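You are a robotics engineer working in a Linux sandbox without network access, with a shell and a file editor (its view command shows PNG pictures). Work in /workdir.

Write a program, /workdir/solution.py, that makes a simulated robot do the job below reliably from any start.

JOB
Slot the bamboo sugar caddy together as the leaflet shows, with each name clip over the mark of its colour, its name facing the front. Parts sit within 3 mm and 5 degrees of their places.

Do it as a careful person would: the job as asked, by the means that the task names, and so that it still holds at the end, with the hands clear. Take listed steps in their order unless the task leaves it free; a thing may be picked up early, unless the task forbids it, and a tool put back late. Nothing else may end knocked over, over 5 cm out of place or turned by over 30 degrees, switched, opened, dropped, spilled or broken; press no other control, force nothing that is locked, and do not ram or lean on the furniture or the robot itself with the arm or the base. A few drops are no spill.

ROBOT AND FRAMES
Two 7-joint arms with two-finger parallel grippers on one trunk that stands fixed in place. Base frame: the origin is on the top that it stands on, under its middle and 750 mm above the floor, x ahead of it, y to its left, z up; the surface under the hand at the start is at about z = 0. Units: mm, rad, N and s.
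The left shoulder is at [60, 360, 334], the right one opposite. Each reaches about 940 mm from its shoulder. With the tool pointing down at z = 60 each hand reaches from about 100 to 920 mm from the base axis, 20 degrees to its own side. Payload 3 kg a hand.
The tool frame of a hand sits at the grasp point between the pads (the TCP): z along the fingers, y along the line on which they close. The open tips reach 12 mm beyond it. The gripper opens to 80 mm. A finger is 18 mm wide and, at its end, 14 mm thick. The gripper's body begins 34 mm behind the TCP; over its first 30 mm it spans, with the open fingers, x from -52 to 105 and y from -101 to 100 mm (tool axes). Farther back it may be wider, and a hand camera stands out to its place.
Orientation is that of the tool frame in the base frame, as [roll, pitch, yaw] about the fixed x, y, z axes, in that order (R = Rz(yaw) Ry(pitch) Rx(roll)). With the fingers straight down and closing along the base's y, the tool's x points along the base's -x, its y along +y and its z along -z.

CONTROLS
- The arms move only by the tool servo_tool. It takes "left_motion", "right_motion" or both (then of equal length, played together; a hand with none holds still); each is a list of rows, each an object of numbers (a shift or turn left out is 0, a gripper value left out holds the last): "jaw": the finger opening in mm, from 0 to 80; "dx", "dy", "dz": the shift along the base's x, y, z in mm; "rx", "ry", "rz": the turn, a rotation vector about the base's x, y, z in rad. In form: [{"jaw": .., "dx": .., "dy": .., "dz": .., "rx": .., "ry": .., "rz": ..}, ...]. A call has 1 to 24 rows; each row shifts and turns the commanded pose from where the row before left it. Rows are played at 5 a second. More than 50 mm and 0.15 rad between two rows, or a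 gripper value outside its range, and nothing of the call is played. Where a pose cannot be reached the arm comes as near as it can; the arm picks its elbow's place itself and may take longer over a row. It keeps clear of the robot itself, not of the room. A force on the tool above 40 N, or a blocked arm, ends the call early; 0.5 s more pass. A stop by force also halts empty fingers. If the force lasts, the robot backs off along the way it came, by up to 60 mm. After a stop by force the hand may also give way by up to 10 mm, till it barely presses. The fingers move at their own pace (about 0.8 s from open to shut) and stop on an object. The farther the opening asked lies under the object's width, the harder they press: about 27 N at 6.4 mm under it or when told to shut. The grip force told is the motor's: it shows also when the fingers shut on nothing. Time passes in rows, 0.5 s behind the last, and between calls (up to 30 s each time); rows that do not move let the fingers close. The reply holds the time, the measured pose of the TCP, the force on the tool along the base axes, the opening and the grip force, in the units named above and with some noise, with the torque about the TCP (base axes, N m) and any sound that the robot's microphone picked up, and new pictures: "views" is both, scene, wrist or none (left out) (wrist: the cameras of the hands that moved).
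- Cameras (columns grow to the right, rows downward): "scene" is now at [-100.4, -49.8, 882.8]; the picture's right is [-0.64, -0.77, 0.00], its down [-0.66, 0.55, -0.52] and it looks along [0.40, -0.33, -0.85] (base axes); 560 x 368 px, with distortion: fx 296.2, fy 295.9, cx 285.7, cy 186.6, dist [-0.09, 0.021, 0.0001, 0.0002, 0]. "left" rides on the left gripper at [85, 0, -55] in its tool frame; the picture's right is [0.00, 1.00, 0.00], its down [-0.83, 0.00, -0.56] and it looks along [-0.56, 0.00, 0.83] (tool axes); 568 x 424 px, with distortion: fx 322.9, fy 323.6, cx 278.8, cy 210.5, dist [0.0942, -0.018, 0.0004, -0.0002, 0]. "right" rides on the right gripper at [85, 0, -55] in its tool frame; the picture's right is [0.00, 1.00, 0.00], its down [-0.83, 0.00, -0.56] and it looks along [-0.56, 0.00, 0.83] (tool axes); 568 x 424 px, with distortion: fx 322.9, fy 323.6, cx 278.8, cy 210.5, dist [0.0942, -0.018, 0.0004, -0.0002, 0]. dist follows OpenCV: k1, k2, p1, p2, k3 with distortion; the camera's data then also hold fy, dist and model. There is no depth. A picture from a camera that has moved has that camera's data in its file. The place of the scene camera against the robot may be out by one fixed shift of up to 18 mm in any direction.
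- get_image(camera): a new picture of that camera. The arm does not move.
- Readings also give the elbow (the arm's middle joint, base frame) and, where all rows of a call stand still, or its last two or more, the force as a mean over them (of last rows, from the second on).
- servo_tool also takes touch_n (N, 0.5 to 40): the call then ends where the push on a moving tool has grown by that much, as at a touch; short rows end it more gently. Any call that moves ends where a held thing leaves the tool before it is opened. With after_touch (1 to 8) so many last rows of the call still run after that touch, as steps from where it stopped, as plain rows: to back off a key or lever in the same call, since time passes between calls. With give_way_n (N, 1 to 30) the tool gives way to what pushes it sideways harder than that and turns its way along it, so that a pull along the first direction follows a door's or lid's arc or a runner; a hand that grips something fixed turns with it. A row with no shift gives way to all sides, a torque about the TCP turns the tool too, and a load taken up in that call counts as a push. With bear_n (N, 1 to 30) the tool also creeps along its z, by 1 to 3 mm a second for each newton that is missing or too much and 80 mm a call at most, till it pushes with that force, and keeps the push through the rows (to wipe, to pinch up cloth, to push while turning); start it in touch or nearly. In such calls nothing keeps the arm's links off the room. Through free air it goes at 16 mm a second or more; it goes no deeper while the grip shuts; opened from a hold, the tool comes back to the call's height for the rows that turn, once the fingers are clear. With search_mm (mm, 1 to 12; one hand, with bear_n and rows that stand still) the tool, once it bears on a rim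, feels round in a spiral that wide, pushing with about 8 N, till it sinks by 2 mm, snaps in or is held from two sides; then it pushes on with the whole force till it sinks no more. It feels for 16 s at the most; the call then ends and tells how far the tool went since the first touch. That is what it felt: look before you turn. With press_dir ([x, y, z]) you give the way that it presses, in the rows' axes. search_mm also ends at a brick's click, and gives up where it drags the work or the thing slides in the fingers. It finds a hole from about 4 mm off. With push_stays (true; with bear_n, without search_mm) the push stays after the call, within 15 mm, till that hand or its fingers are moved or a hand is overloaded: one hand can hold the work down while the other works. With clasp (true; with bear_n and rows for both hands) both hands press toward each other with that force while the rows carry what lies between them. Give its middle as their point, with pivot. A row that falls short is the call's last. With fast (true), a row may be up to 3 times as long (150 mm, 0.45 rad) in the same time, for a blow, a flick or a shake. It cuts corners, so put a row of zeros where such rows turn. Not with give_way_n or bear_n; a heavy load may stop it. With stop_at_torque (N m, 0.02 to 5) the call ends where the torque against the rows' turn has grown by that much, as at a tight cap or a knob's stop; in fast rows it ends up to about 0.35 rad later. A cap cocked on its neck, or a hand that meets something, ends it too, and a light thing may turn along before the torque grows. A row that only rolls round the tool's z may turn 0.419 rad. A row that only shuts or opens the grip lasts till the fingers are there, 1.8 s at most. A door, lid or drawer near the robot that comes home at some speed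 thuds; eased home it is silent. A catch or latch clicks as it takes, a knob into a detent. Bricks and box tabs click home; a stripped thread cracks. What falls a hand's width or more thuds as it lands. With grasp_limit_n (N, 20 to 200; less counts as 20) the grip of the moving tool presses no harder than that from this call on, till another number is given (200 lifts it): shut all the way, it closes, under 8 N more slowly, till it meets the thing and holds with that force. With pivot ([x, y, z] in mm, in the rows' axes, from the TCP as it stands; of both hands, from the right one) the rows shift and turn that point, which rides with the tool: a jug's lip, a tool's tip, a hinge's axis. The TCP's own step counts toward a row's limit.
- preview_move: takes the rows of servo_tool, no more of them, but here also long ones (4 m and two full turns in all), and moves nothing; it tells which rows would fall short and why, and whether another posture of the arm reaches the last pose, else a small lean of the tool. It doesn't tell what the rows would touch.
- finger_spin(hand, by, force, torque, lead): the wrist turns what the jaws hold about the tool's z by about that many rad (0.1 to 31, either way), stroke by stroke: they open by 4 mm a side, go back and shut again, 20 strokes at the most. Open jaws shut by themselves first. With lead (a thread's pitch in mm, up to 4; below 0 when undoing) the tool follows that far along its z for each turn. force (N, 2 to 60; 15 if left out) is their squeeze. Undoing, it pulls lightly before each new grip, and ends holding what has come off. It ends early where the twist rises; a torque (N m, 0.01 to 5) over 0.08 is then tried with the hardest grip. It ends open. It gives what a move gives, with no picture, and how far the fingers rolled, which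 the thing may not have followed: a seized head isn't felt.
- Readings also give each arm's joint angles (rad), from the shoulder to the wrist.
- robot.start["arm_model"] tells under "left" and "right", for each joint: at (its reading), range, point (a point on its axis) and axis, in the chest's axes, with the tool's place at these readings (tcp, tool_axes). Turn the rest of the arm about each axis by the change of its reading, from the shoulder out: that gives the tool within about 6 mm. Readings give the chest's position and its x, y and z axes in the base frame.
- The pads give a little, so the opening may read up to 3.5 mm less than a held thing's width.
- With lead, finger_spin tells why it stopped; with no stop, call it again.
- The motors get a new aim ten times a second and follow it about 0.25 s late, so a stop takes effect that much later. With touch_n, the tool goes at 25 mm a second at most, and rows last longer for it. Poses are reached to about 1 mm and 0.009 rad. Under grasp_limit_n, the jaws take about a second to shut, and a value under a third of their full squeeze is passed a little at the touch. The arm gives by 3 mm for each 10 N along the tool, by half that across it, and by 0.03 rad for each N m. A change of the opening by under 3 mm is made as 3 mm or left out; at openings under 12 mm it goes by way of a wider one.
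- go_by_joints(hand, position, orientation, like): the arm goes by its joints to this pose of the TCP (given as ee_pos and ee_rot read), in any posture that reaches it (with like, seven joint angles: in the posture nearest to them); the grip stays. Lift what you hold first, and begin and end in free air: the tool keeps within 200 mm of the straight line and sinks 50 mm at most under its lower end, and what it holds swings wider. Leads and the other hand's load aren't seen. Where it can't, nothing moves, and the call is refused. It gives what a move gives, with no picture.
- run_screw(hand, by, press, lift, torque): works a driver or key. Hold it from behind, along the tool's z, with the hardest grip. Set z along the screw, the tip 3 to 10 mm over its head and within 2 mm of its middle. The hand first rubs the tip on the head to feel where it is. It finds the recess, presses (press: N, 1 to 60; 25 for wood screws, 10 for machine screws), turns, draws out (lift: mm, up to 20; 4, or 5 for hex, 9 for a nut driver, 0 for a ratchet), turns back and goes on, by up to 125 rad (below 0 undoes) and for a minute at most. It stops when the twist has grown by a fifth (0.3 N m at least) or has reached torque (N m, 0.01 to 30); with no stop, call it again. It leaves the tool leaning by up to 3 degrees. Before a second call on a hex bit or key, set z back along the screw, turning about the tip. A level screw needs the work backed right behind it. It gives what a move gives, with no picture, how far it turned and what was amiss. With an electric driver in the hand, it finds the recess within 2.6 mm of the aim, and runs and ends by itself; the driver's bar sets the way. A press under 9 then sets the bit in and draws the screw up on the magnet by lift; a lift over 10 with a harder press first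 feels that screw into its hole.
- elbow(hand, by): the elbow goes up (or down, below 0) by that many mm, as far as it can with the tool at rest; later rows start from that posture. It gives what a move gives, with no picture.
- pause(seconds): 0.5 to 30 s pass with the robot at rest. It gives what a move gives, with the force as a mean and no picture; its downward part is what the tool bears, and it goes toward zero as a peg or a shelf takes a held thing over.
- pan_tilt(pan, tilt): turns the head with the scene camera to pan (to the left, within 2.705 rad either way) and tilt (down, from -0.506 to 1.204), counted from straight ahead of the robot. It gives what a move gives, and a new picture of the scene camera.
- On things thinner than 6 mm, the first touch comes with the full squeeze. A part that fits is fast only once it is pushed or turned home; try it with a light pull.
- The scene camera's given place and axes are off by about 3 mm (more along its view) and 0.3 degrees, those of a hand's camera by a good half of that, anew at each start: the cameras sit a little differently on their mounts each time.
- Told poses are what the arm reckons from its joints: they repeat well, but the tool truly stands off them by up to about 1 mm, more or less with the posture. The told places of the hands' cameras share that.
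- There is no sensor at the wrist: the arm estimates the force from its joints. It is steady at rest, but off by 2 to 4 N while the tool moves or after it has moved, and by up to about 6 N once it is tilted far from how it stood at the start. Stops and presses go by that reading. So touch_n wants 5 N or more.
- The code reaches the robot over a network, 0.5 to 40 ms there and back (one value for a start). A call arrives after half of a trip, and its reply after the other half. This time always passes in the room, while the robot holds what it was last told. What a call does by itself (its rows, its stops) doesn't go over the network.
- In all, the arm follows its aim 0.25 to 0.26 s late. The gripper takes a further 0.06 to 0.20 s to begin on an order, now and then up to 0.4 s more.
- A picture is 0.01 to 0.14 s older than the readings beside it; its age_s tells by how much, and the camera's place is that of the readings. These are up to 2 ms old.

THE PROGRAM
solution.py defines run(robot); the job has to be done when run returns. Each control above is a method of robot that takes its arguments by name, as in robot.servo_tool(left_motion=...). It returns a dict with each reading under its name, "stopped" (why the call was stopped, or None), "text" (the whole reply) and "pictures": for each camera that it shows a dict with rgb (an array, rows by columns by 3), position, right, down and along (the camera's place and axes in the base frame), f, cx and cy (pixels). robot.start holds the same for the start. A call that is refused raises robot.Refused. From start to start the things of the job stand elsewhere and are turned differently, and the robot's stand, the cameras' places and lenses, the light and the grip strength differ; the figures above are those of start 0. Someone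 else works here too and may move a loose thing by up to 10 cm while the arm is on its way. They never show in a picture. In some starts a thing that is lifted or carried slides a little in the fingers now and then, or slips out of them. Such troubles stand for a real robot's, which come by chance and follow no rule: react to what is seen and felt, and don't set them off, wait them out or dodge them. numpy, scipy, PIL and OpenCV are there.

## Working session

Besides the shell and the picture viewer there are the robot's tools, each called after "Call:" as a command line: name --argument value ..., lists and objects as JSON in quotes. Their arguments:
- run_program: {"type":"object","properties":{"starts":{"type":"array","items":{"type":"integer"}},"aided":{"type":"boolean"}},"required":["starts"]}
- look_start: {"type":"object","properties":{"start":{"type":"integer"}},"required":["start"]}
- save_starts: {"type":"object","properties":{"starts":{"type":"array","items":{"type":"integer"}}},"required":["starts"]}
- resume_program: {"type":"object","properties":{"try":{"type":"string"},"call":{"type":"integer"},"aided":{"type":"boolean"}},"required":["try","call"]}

Start 0 reads:
t: 0.0
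left_ee_pos: [588.2, -56.6, 299.0]
left_ee_rot: [-3.141, 0.0, -3.142]
left_contact_force: [0.0, 0.0, 0.0]
left_moment: [0.0, 0.0, 0.0]
left_gripper_width: 80.0
left_grasp_force: 0.0
left_joint angles: [0.597, 0.41, 0.086, 1.59, -0.038, 1.141, 0.689]
left_elbow: [222.9, 241.0, 591.0]
right_ee_pos: [401.0, -538.6, 258.7]
right_ee_rot: [-3.141, 0.002, -3.138]
right_contact_force: [0.0, 0.0, 0.0]
right_moment: [0.0, 0.0, 0.0]
right_gripper_width: 80.0
right_grasp_force: 0.0
right_joint angles: [-0.511, -0.398, 0.03, 2.69, 0.016, 0.848, -0.497]
right_elbow: [20.9, -335.0, 657.1]
chest position: [-0.0, 0.1, 333.9]
chest axes: [[1.0, 0.0004, 0.0], [-0.0004, 1.0, 0.0], [0.0, 0.0, 1.0]]
head pan, tilt: [-0.695, 1.023]
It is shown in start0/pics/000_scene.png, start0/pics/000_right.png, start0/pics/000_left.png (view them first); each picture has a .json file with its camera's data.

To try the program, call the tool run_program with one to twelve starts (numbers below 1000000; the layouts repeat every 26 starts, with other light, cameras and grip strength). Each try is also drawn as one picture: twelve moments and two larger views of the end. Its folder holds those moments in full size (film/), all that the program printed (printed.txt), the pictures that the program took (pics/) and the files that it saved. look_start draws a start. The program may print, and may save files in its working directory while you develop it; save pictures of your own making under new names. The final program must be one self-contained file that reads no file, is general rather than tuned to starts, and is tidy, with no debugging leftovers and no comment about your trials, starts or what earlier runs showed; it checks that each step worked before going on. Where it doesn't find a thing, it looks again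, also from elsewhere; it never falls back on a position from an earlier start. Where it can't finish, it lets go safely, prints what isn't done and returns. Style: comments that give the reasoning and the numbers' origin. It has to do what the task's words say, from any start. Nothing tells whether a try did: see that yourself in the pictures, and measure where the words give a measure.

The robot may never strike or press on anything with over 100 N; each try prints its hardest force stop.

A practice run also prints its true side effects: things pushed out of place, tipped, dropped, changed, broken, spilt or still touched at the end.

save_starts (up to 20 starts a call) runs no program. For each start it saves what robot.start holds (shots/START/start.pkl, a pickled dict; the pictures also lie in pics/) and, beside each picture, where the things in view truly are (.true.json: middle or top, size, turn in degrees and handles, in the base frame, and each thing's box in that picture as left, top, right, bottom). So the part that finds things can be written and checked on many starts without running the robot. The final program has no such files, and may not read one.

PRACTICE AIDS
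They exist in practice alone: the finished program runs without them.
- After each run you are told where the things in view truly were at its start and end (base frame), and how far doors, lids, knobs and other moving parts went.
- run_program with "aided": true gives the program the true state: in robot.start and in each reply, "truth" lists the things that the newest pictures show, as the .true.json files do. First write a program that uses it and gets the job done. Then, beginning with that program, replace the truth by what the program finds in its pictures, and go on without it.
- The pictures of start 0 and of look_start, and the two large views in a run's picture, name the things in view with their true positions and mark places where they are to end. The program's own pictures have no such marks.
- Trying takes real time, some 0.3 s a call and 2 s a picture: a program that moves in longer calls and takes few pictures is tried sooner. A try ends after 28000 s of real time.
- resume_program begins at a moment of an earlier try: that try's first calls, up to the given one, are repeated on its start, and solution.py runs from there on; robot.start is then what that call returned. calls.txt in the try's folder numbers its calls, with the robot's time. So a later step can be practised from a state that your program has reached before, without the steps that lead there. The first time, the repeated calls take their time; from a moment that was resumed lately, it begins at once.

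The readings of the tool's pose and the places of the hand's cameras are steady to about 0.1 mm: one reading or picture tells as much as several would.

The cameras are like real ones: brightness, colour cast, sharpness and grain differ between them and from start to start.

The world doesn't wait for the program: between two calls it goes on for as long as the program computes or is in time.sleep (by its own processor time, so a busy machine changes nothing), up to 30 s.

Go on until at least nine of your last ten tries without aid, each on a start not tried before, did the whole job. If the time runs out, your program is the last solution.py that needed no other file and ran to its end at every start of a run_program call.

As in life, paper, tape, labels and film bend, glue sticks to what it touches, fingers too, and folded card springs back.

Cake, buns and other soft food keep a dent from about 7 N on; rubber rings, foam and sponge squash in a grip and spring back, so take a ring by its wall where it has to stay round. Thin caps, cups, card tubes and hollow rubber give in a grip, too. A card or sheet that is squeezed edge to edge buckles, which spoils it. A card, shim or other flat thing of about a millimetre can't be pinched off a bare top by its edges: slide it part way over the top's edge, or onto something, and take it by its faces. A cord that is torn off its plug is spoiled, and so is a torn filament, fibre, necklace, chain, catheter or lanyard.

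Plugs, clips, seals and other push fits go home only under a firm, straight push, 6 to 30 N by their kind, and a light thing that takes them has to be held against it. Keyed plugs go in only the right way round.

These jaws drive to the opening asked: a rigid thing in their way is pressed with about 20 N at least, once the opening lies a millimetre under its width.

```bash
cd /workdir; ls -laR . | head -50; cat start0/pics/*.json; nproc; free -g
```

```text
.:
total 16
drwxr-xr-x  4 agent agent 4096 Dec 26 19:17 .
drwxr-xr-x 22 root  root  4096 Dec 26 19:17 ..
drwxr-xr-x  2 agent agent 4096 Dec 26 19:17 pics
drwxr-xr-x  3 agent agent 4096 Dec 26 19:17 start0

./pics:
total 8
drwxr-xr-x 2 agent agent 4096 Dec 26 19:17 .
drwxr-xr-x 4 agent agent 4096 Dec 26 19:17 ..

./start0:
total 12
drwxr-xr-x 3 agent agent 4096 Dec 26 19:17 .
drwxr-xr-x 4 agent agent 4096 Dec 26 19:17 ..
drwxr-xr-x 2 agent agent 4096 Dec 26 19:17 pics

./start0/pics:
total 936
drwxr-xr-x 2 agent agent   4096 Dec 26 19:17 .
drwxr-xr-x 3 agent agent   4096 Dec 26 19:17 ..
-rw-r--r-- 1 agent agent    272 Jan  1  1970 000_left.json
-rw-r--r-- 1 agent agent 275915 Jan  1  1970 000_left.png
-rw-r--r-- 1 agent agent    272 Jan  1  1970 000_right.json
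-rw-r--r-- 1 agent agent 375706 Jan  1  1970 000_right.png
-rw-r--r-- 1 agent agent    268 Jan  1  1970 000_scene.json
-rw-r--r-- 1 agent agent 281507 Jan  1  1970 000_scene.png
{"position": [503.6, -57.0, 353.7], "right": [0.0006, 1.0, -0.0002], "down": [0.8265, -0.0003, 0.5629], "along": [0.5629, -0.0005, -0.8265], "f": 322.9, "cx": 278.8, "cy": 210.5, "fy": 323.6, "dist": [0.0942, -0.018, 0.0004, -0.0002, 0], "model": "radial", "age_s": 0.022}{"position": [315.6, -539.3, 312.3], "right": [-0.0026, 1.0, -0.0011], "down": [0.8258, 0.0027, 0.5638], "along": [0.5638, 0.0005, -0.8258], "f": 322.9, "cx": 278.8, "cy": 210.5, "fy": 323.6, "dist": [0.0942, -0.018, 0.0004, -0.0002, 0], "model": "radial", "age_s": 0.025}{"position": [-100.4, -49.8, 882.8], "right": [-0.6401, -0.7683, 0.0], "down": [-0.656, 0.5465, -0.5206], "along": [0.4, -0.3332, -0.8538], "f": 296.2, "cx": 285.7, "cy": 186.6, "fy": 295.9, "dist": [-0.09, 0.021, 0.0001, 0.0002, 0], "model": "radial", "age_s": 0.033}2
               total        used        free      shared  buff/cache   available
Mem:               3           0           3           0           0           3
Swap:              0           0           0
```

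View /workdir/start0/pics/000_scene.png

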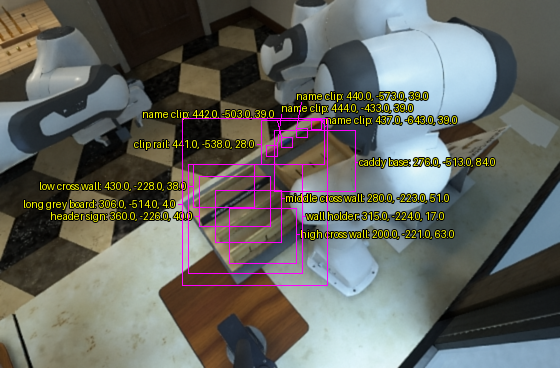

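View /workdir/start0/pics/000_right.png

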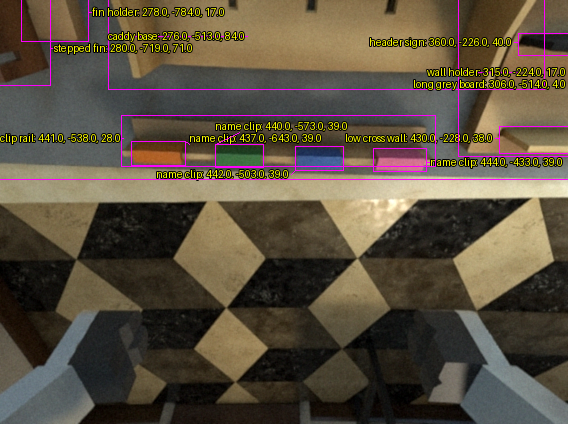

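View /workdir/start0/pics/000_left.png

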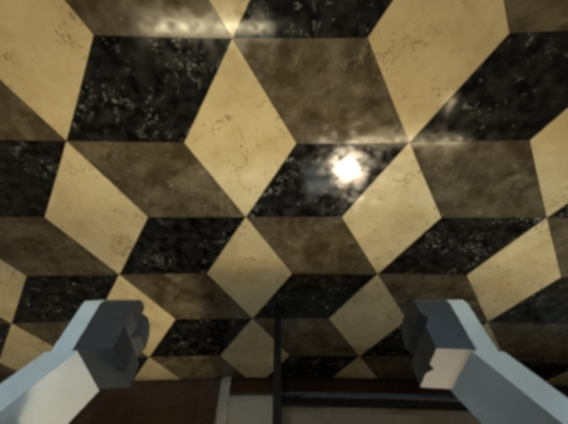

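Call:
save_starts --starts '[0,1,2,3,4,5,6,7,8,9,10,11,12,13,14,15,16,17,18,19]'

```text
shots/0: start.pkl, pics/000_scene.true.json, pics/000_right.true.json, pics/000_left.true.json
shots/1: start.pkl, pics/000_scene.true.json, pics/000_right.true.json, pics/000_left.true.json
shots/2: start.pkl, pics/000_scene.true.json, pics/000_right.true.json, pics/000_left.true.json
shots/3: start.pkl, pics/000_scene.true.json, pics/000_right.true.json, pics/000_left.true.json
shots/4: start.pkl, pics/000_scene.true.json, pics/000_right.true.json, pics/000_left.true.json
shots/5: start.pkl, pics/000_scene.true.json, pics/000_right.true.json, pics/000_left.true.json
shots/6: start.pkl, pics/000_scene.true.json, pics/000_right.true.json, pics/000_left.true.json
shots/7: start.pkl, pics/000_scene.true.json, pics/000_right.true.json, pics/000_left.true.json
shots/8: start.pkl, pics/000_scene.true.json, pics/000_right.true.json, pics/000_left.true.json
shots/9: start.pkl, pics/000_scene.true.json, pics/000_right.true.json, pics/000_left.true.json
shots/10: start.pkl, pics/000_scene.true.json, pics/000_right.true.json, pics/000_left.true.json
shots/11: start.pkl, pics/000_scene.true.json, pics/000_right.true.json, pics/000_left.true.json
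shots/12: start.pkl, pics/000_scene.true.json, pics/000_right.true.json, pics/000_left.true.json
shots/13: start.pkl, pics/000_scene.true.json, pics/000_right.true.json, pics/000_left.true.json
shots/14: start.pkl, pics/000_scene.true.json, pics/000_right.true.json, pics/000_left.true.json
shots/15: start.pkl, pics/000_scene.true.json, pics/000_right.true.json, pics/000_left.true.json
shots/16: start.pkl, pics/000_scene.true.json, pics/000_right.true.json, pics/000_left.true.json
shots/17: start.pkl, pics/000_scene.true.json, pics/000_right.true.json, pics/000_left.true.json
shots/18: start.pkl, pics/000_scene.true.json, pics/000_right.true.json, pics/000_left.true.json
shots/19: start.pkl, pics/000_scene.true.json, pics/000_right.true.json, pics/000_left.true.json
```

Call:
look_start --start 1

```text
t: 0.0
left_ee_pos: [557.7, -45.7, 266.0]
left_ee_rot: [-3.14, 0.002, 3.141]
left_contact_force: [0.0, 0.0, 0.0]
left_moment: [0.0, 0.0, 0.0]
left_gripper_width: 79.9
left_grasp_force: 0.1
left_joint angles: [0.73, 0.342, -0.051, 1.782, 0.021, 1.018, 0.67]
left_elbow: [198.9, 240.9, 604.0]
right_ee_pos: [378.6, -404.8, 325.6]
right_ee_rot: [-3.142, 0.0, 3.141]
right_contact_force: [0.0, 0.0, 0.0]
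right_moment: [0.0, 0.0, 0.0]
right_gripper_width: 79.9
right_grasp_force: 0.1
right_joint angles: [-0.129, -0.726, -0.01, 2.745, -0.007, 1.122, -0.134]
right_elbow: [-87.1, -342.2, 624.9]
chest position: [0.2, 0.0, 334.1]
chest axes: [[1.0, 0.0004, 0.0], [-0.0004, 1.0, 0.0], [0.0, 0.0, 1.0]]
head pan, tilt: [-0.885, 1.093]
pictures: runs/002_start1/pics/000_scene.png, runs/002_start1/pics/000_right.png, runs/002_start1/pics/000_left.png
```

```bash
cd /workdir; ls -R shots/0; cat shots/0/pics/000_scene.true.json; echo; python3 -c "
import pickle
s=pickle.load(open('shots/0/start.pkl','rb'))
for k,v in s.items():
    if k=='pictures':
        for c,p in v.items(): print(c,{a:(b.shape if a=='rgb' else b) for a,b in p.items()})
    else: print(repr(k),v)
"; python3 --version; python3 -c "import cv2,scipy,numpy;print(cv2.__version__,scipy.__version__,numpy.__version__)"; pip list 2>/dev/null
```

```text
shots/0:
pics
start.pkl

shots/0/pics:
000_left.json
000_left.png
000_left.true.json
000_right.json
000_right.png
000_right.true.json
000_scene.json
000_scene.png
000_scene.true.json
{"time_s": 0.0, "things": [{"name": "caddy base", "centre": [276.0, -513.0, 84.0], "size": [242.0, 194.0, 151.0], "yaw": 88.0, "tilt": 0, "foot_top_z": [8.0, 159.0], "box": [274, 130, 355, 191]}, {"name": "stepped fin", "centre": [280.0, -719.0, 71.0], "size": [190.0, 5.0, 111.0], "yaw": 178.0, "tilt": 0, "foot_top_z": [15.0, 126.0]}, {"name": "low cross wall", "centre": [430.0, -228.0, 38.0], "size": [230.0, 5.0, 50.0], "yaw": 88.0, "tilt": 0, "foot_top_z": [13.0, 63.0], "box": [193, 164, 254, 207]}, {"name": "middle cross wall", "centre": [280.0, -223.0, 51.0], "size": [230.0, 5.0, 75.0], "yaw": 88.0, "tilt": 0, "foot_top_z": [13.0, 88.0], "box": [215, 190, 281, 242]}, {"name": "high cross wall",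 "centre": [200.0, -221.0, 63.0], "size": [230.0, 5.0, 100.0], "yaw": 88.0, "tilt": 0, "foot_top_z": [13.0, 113.0], "box": [229, 208, 296, 263]}, {"name": "header sign", "centre": [360.0, -226.0, 40.0], "size": [262.0, 5.0, 54.0], "yaw": 88.0, "tilt": 0, "foot_top_z": [13.0, 67.0], "box": [199, 176, 270, 226]}, {"name": "name clip", "centre": [442.0, -503.0, 39.0], "size": [40.0, 12.0, 29.0], "yaw": 88.0, "tilt": 0, "foot_top_z": [24.0, 53.0], "box": [281, 137, 292, 147]}, {"name": "name clip", "centre": [437.0, -643.0, 39.0], "size": [40.0, 12.0, 29.0], "yaw": 88.0, "tilt": 0, "foot_top_z": [24.0, 53.0], "box": [311, 119, 321, 129]}, {"name": "name clip", "centre": [444.0, -433.0, 39.0], "size": [40.0, 12.0, 29.0], "yaw": 88.0, "tilt": 0, "foot_top_z": [24.0, 53.0], "box": [266, 145, 277, 156]}, {"name": "name clip", "centre": [440.0, -573.0, 39.0], "size": [40.0, 12.0, 29.0], "yaw": 88.0, "tilt": 0, "foot_top_z": [24.0, 53.0], "box": [296, 128, 307, 137]}, {"name": "clip rail", "centre": [441.0, -538.0, 28.0], "size": [270.0, 40.0, 40.0], "yaw": 88.0, "tilt": 0, "foot_top_z": [8.0, 48.0], "box": [261, 120, 324, 164]}, {"name": "long grey board", "centre": [306.0, -514.0, 4.0], "size": [870.0, 340.0, 8.0], "yaw": 88.0, "tilt": 0, "foot_top_z": [0.0, 8.0], "box": [182, 118, 327, 285]}, {"name": "fin holder", "centre": [278.0, -784.0, 17.0], "size": [190.0, 150.0, 18.0], "yaw": 88.0, "tilt": 0, "foot_top_z": [8.0, 26.0]}, {"name": "wall holder", "centre": [315.0, -224.0, 17.0], "size": [274.0, 270.0, 18.0], "yaw": 88.0, "tilt": 0, "foot_top_z": [8.0, 26.0], "box": [188, 164, 302, 273]}]}
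'stopped' None
'text' t: 0.0
left_ee_pos: [588.2, -56.6, 299.0]
left_ee_rot: [-3.141, 0.0, -3.142]
left_contact_force: [0.0, 0.0, 0.0]
left_moment: [0.0, 0.0, 0.0]
left_gripper_width: 80.0
left_grasp_force: 0.0
left_joint angles: [0.597, 0.41, 0.086, 1.59, -0.038, 1.141, 0.689]
left_elbow: [222.9, 241.0, 591.0]
right_ee_pos: [401.0, -538.6, 258.7]
right_ee_rot: [-3.141, 0.002, -3.138]
right_contact_force: [0.0, 0.0, 0.0]
right_moment: [0.0, 0.0, 0.0]
right_gripper_width: 80.0
right_grasp_force: 0.0
right_joint angles: [-0.511, -0.398, 0.03, 2.69, 0.016, 0.848, -0.497]
right_elbow: [20.9, -335.0, 657.1]
chest position: [-0.0, 0.1, 333.9]
chest axes: [[1.0, 0.0004, 0.0], [-0.0004, 1.0, 0.0], [0.0, 0.0, 1.0]]
head pan, tilt: [-0.695, 1.023]
't' 0.0
'left_ee_pos' [588.2, -56.6, 299.0]
'left_ee_rot' [-3.141, 0.0, -3.142]
'left_contact_force' [0.0, 0.0, 0.0]
'left_moment' [0.0, 0.0, 0.0]
'left_gripper_width' 80.0
'left_grasp_force' 0.0
'left_joint angles' [0.597, 0.41, 0.086, 1.59, -0.038, 1.141, 0.689]
'left_elbow' [222.9, 241.0, 591.0]
'right_ee_pos' [401.0, -538.6, 258.7]
'right_ee_rot' [-3.141, 0.002, -3.138]
'right_contact_force' [0.0, 0.0, 0.0]
'right_moment' [0.0, 0.0, 0.0]
'right_gripper_width' 80.0
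'right_grasp_force' 0.0
'right_joint angles' [-0.511, -0.398, 0.03, 2.69, 0.016, 0.848, -0.497]
'right_elbow' [20.9, -335.0, 657.1]
'chest position' [-0.0, 0.1, 333.9]
'chest axes' [[1.0, 0.0004, 0.0], [-0.0004, 1.0, 0.0], [0.0, 0.0, 1.0]]
'head pan, tilt' [-0.695, 1.023]
scene {'position': array([-100.4,  -49.8,  882.8]), 'right': array([-0.6401, -0.7683,  0.    ]), 'down': array([-0.656 ,  0.5465, -0.5206]), 'along': array([ 0.4   , -0.3332, -0.8538]), 'f': 296.2, 'cx': 285.7, 'cy': 186.6, 'fy': 295.9, 'dist': array([-0.09  ,  0.021 ,  0.0001,  0.0002,  0.    ]), 'model': 'radial', 'age_s': 0.033, 'rgb': (368, 560, 3)}
right {'position': array([ 315.6, -539.3,  312.3]), 'right': array([-0.0026,  1.    , -0.0011]), 'down': array([0.8258, 0.0027, 0.5638]), 'along': array([ 5.638e-01,  5.000e-04, -8.258e-01]), 'f': 322.9, 'cx': 278.8, 'cy': 210.5, 'fy': 323.6, 'dist': array([ 0.0942, -0.018 ,  0.0004, -0.0002,  0.    ]), 'model': 'radial', 'age_s': 0.025, 'rgb': (424, 568, 3)}
left {'position': array([503.6, -57. , 353.7]), 'right': array([ 6.e-04,  1.e+00, -2.e-04]), 'down': array([ 8.265e-01, -3.000e-04,  5.629e-01]), 'along': array([ 5.629e-01, -5.000e-04, -8.265e-01]), 'f': 322.9, 'cx': 278.8, 'cy': 210.5, 'fy': 323.6, 'dist': array([ 0.0942, -0.018 ,  0.0004, -0.0002,  0.    ]), 'model': 'radial', 'age_s': 0.022, 'rgb': (424, 568, 3)}
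'arm_model' {'left': {'at': [0.59673, 0.41103, 0.08535, 1.59052, -0.0377, 1.14232, 0.69028], 'range': [[-2.86234, 2.86234], [-1.72788, 1.72788], [-2.86234, 2.86234], [0.10472, 3.03687], [-2.86234, 2.86234], [-0.57596, 3.12414], [-3.64774, 2.07694]], 'point': [[60.0, 360.0, 0.0], [60.0, 360.0, 0.0], [164.4, 289.1, 289.7], [222.8, 240.9, 256.9], [520.4, -1.0, 172.1], [520.4, -1.0, 172.1], [588.2, -57.0, 65.1]], 'axis': [[0.0, 0.0, -1.0], [0.562, 0.8272, 0.0], [-0.3305, 0.2245, -0.9167], [0.6245, 0.7803, -0.034], [-0.701, 0.5793, 0.416], [0.6371, 0.7708, 0.0003], [0.0002, -0.0005, 1.0]], 'slides': [False, False, False, False, False, False, False], 'tcp': [588.2, -57.0, -34.9], 'tool_axes': [[-1.0, 0.0004, 0.0002], [0.0004, 1.0, 0.0005], [-0.0002, 0.0005, -1.0]]}, 'right': {'at': [-0.51208, -0.39724, 0.02985, 2.68955, 0.01518, 0.84806, -0.49707], 'range': [[-2.86234, 2.86234], [-1.72788, 1.72788], [-2.86234, 2.86234], [0.10472, 3.03687], [-2.86234, 2.86234], [-0.57596, 3.12414], [-3.64774, 2.07694]], 'point': [[60.0, -360.0, 0.0], [60.0, -360.0, 0.0], [-46.6, -300.1, 291.4], [20.9, -335.2, 323.3], [323.2, -496.8, 131.6], [323.2, -496.8, 131.6], [400.7, -538.7, 24.7]], 'axis': [[0.0, 0.0, 1.0], [0.49, 0.8717, 0.0], [-0.3373, 0.1896, 0.9221], [0.4658, 0.8848, -0.0115], [0.6607, -0.3565, -0.6606], [0.4747, 0.8801, -0.0001], [0.0009, -0.0006, -1.0]], 'slides': [False, False, False, False, False, False, False], 'tcp': [400.8, -538.7, -75.3], 'tool_axes': [[-1.0, -0.0025, -0.0009], [-0.0025, 1.0, -0.0006], [0.0009, -0.0006, -1.0]]}}
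Python 3.13.15
4.12.0 1.16.1 2.3.5
```

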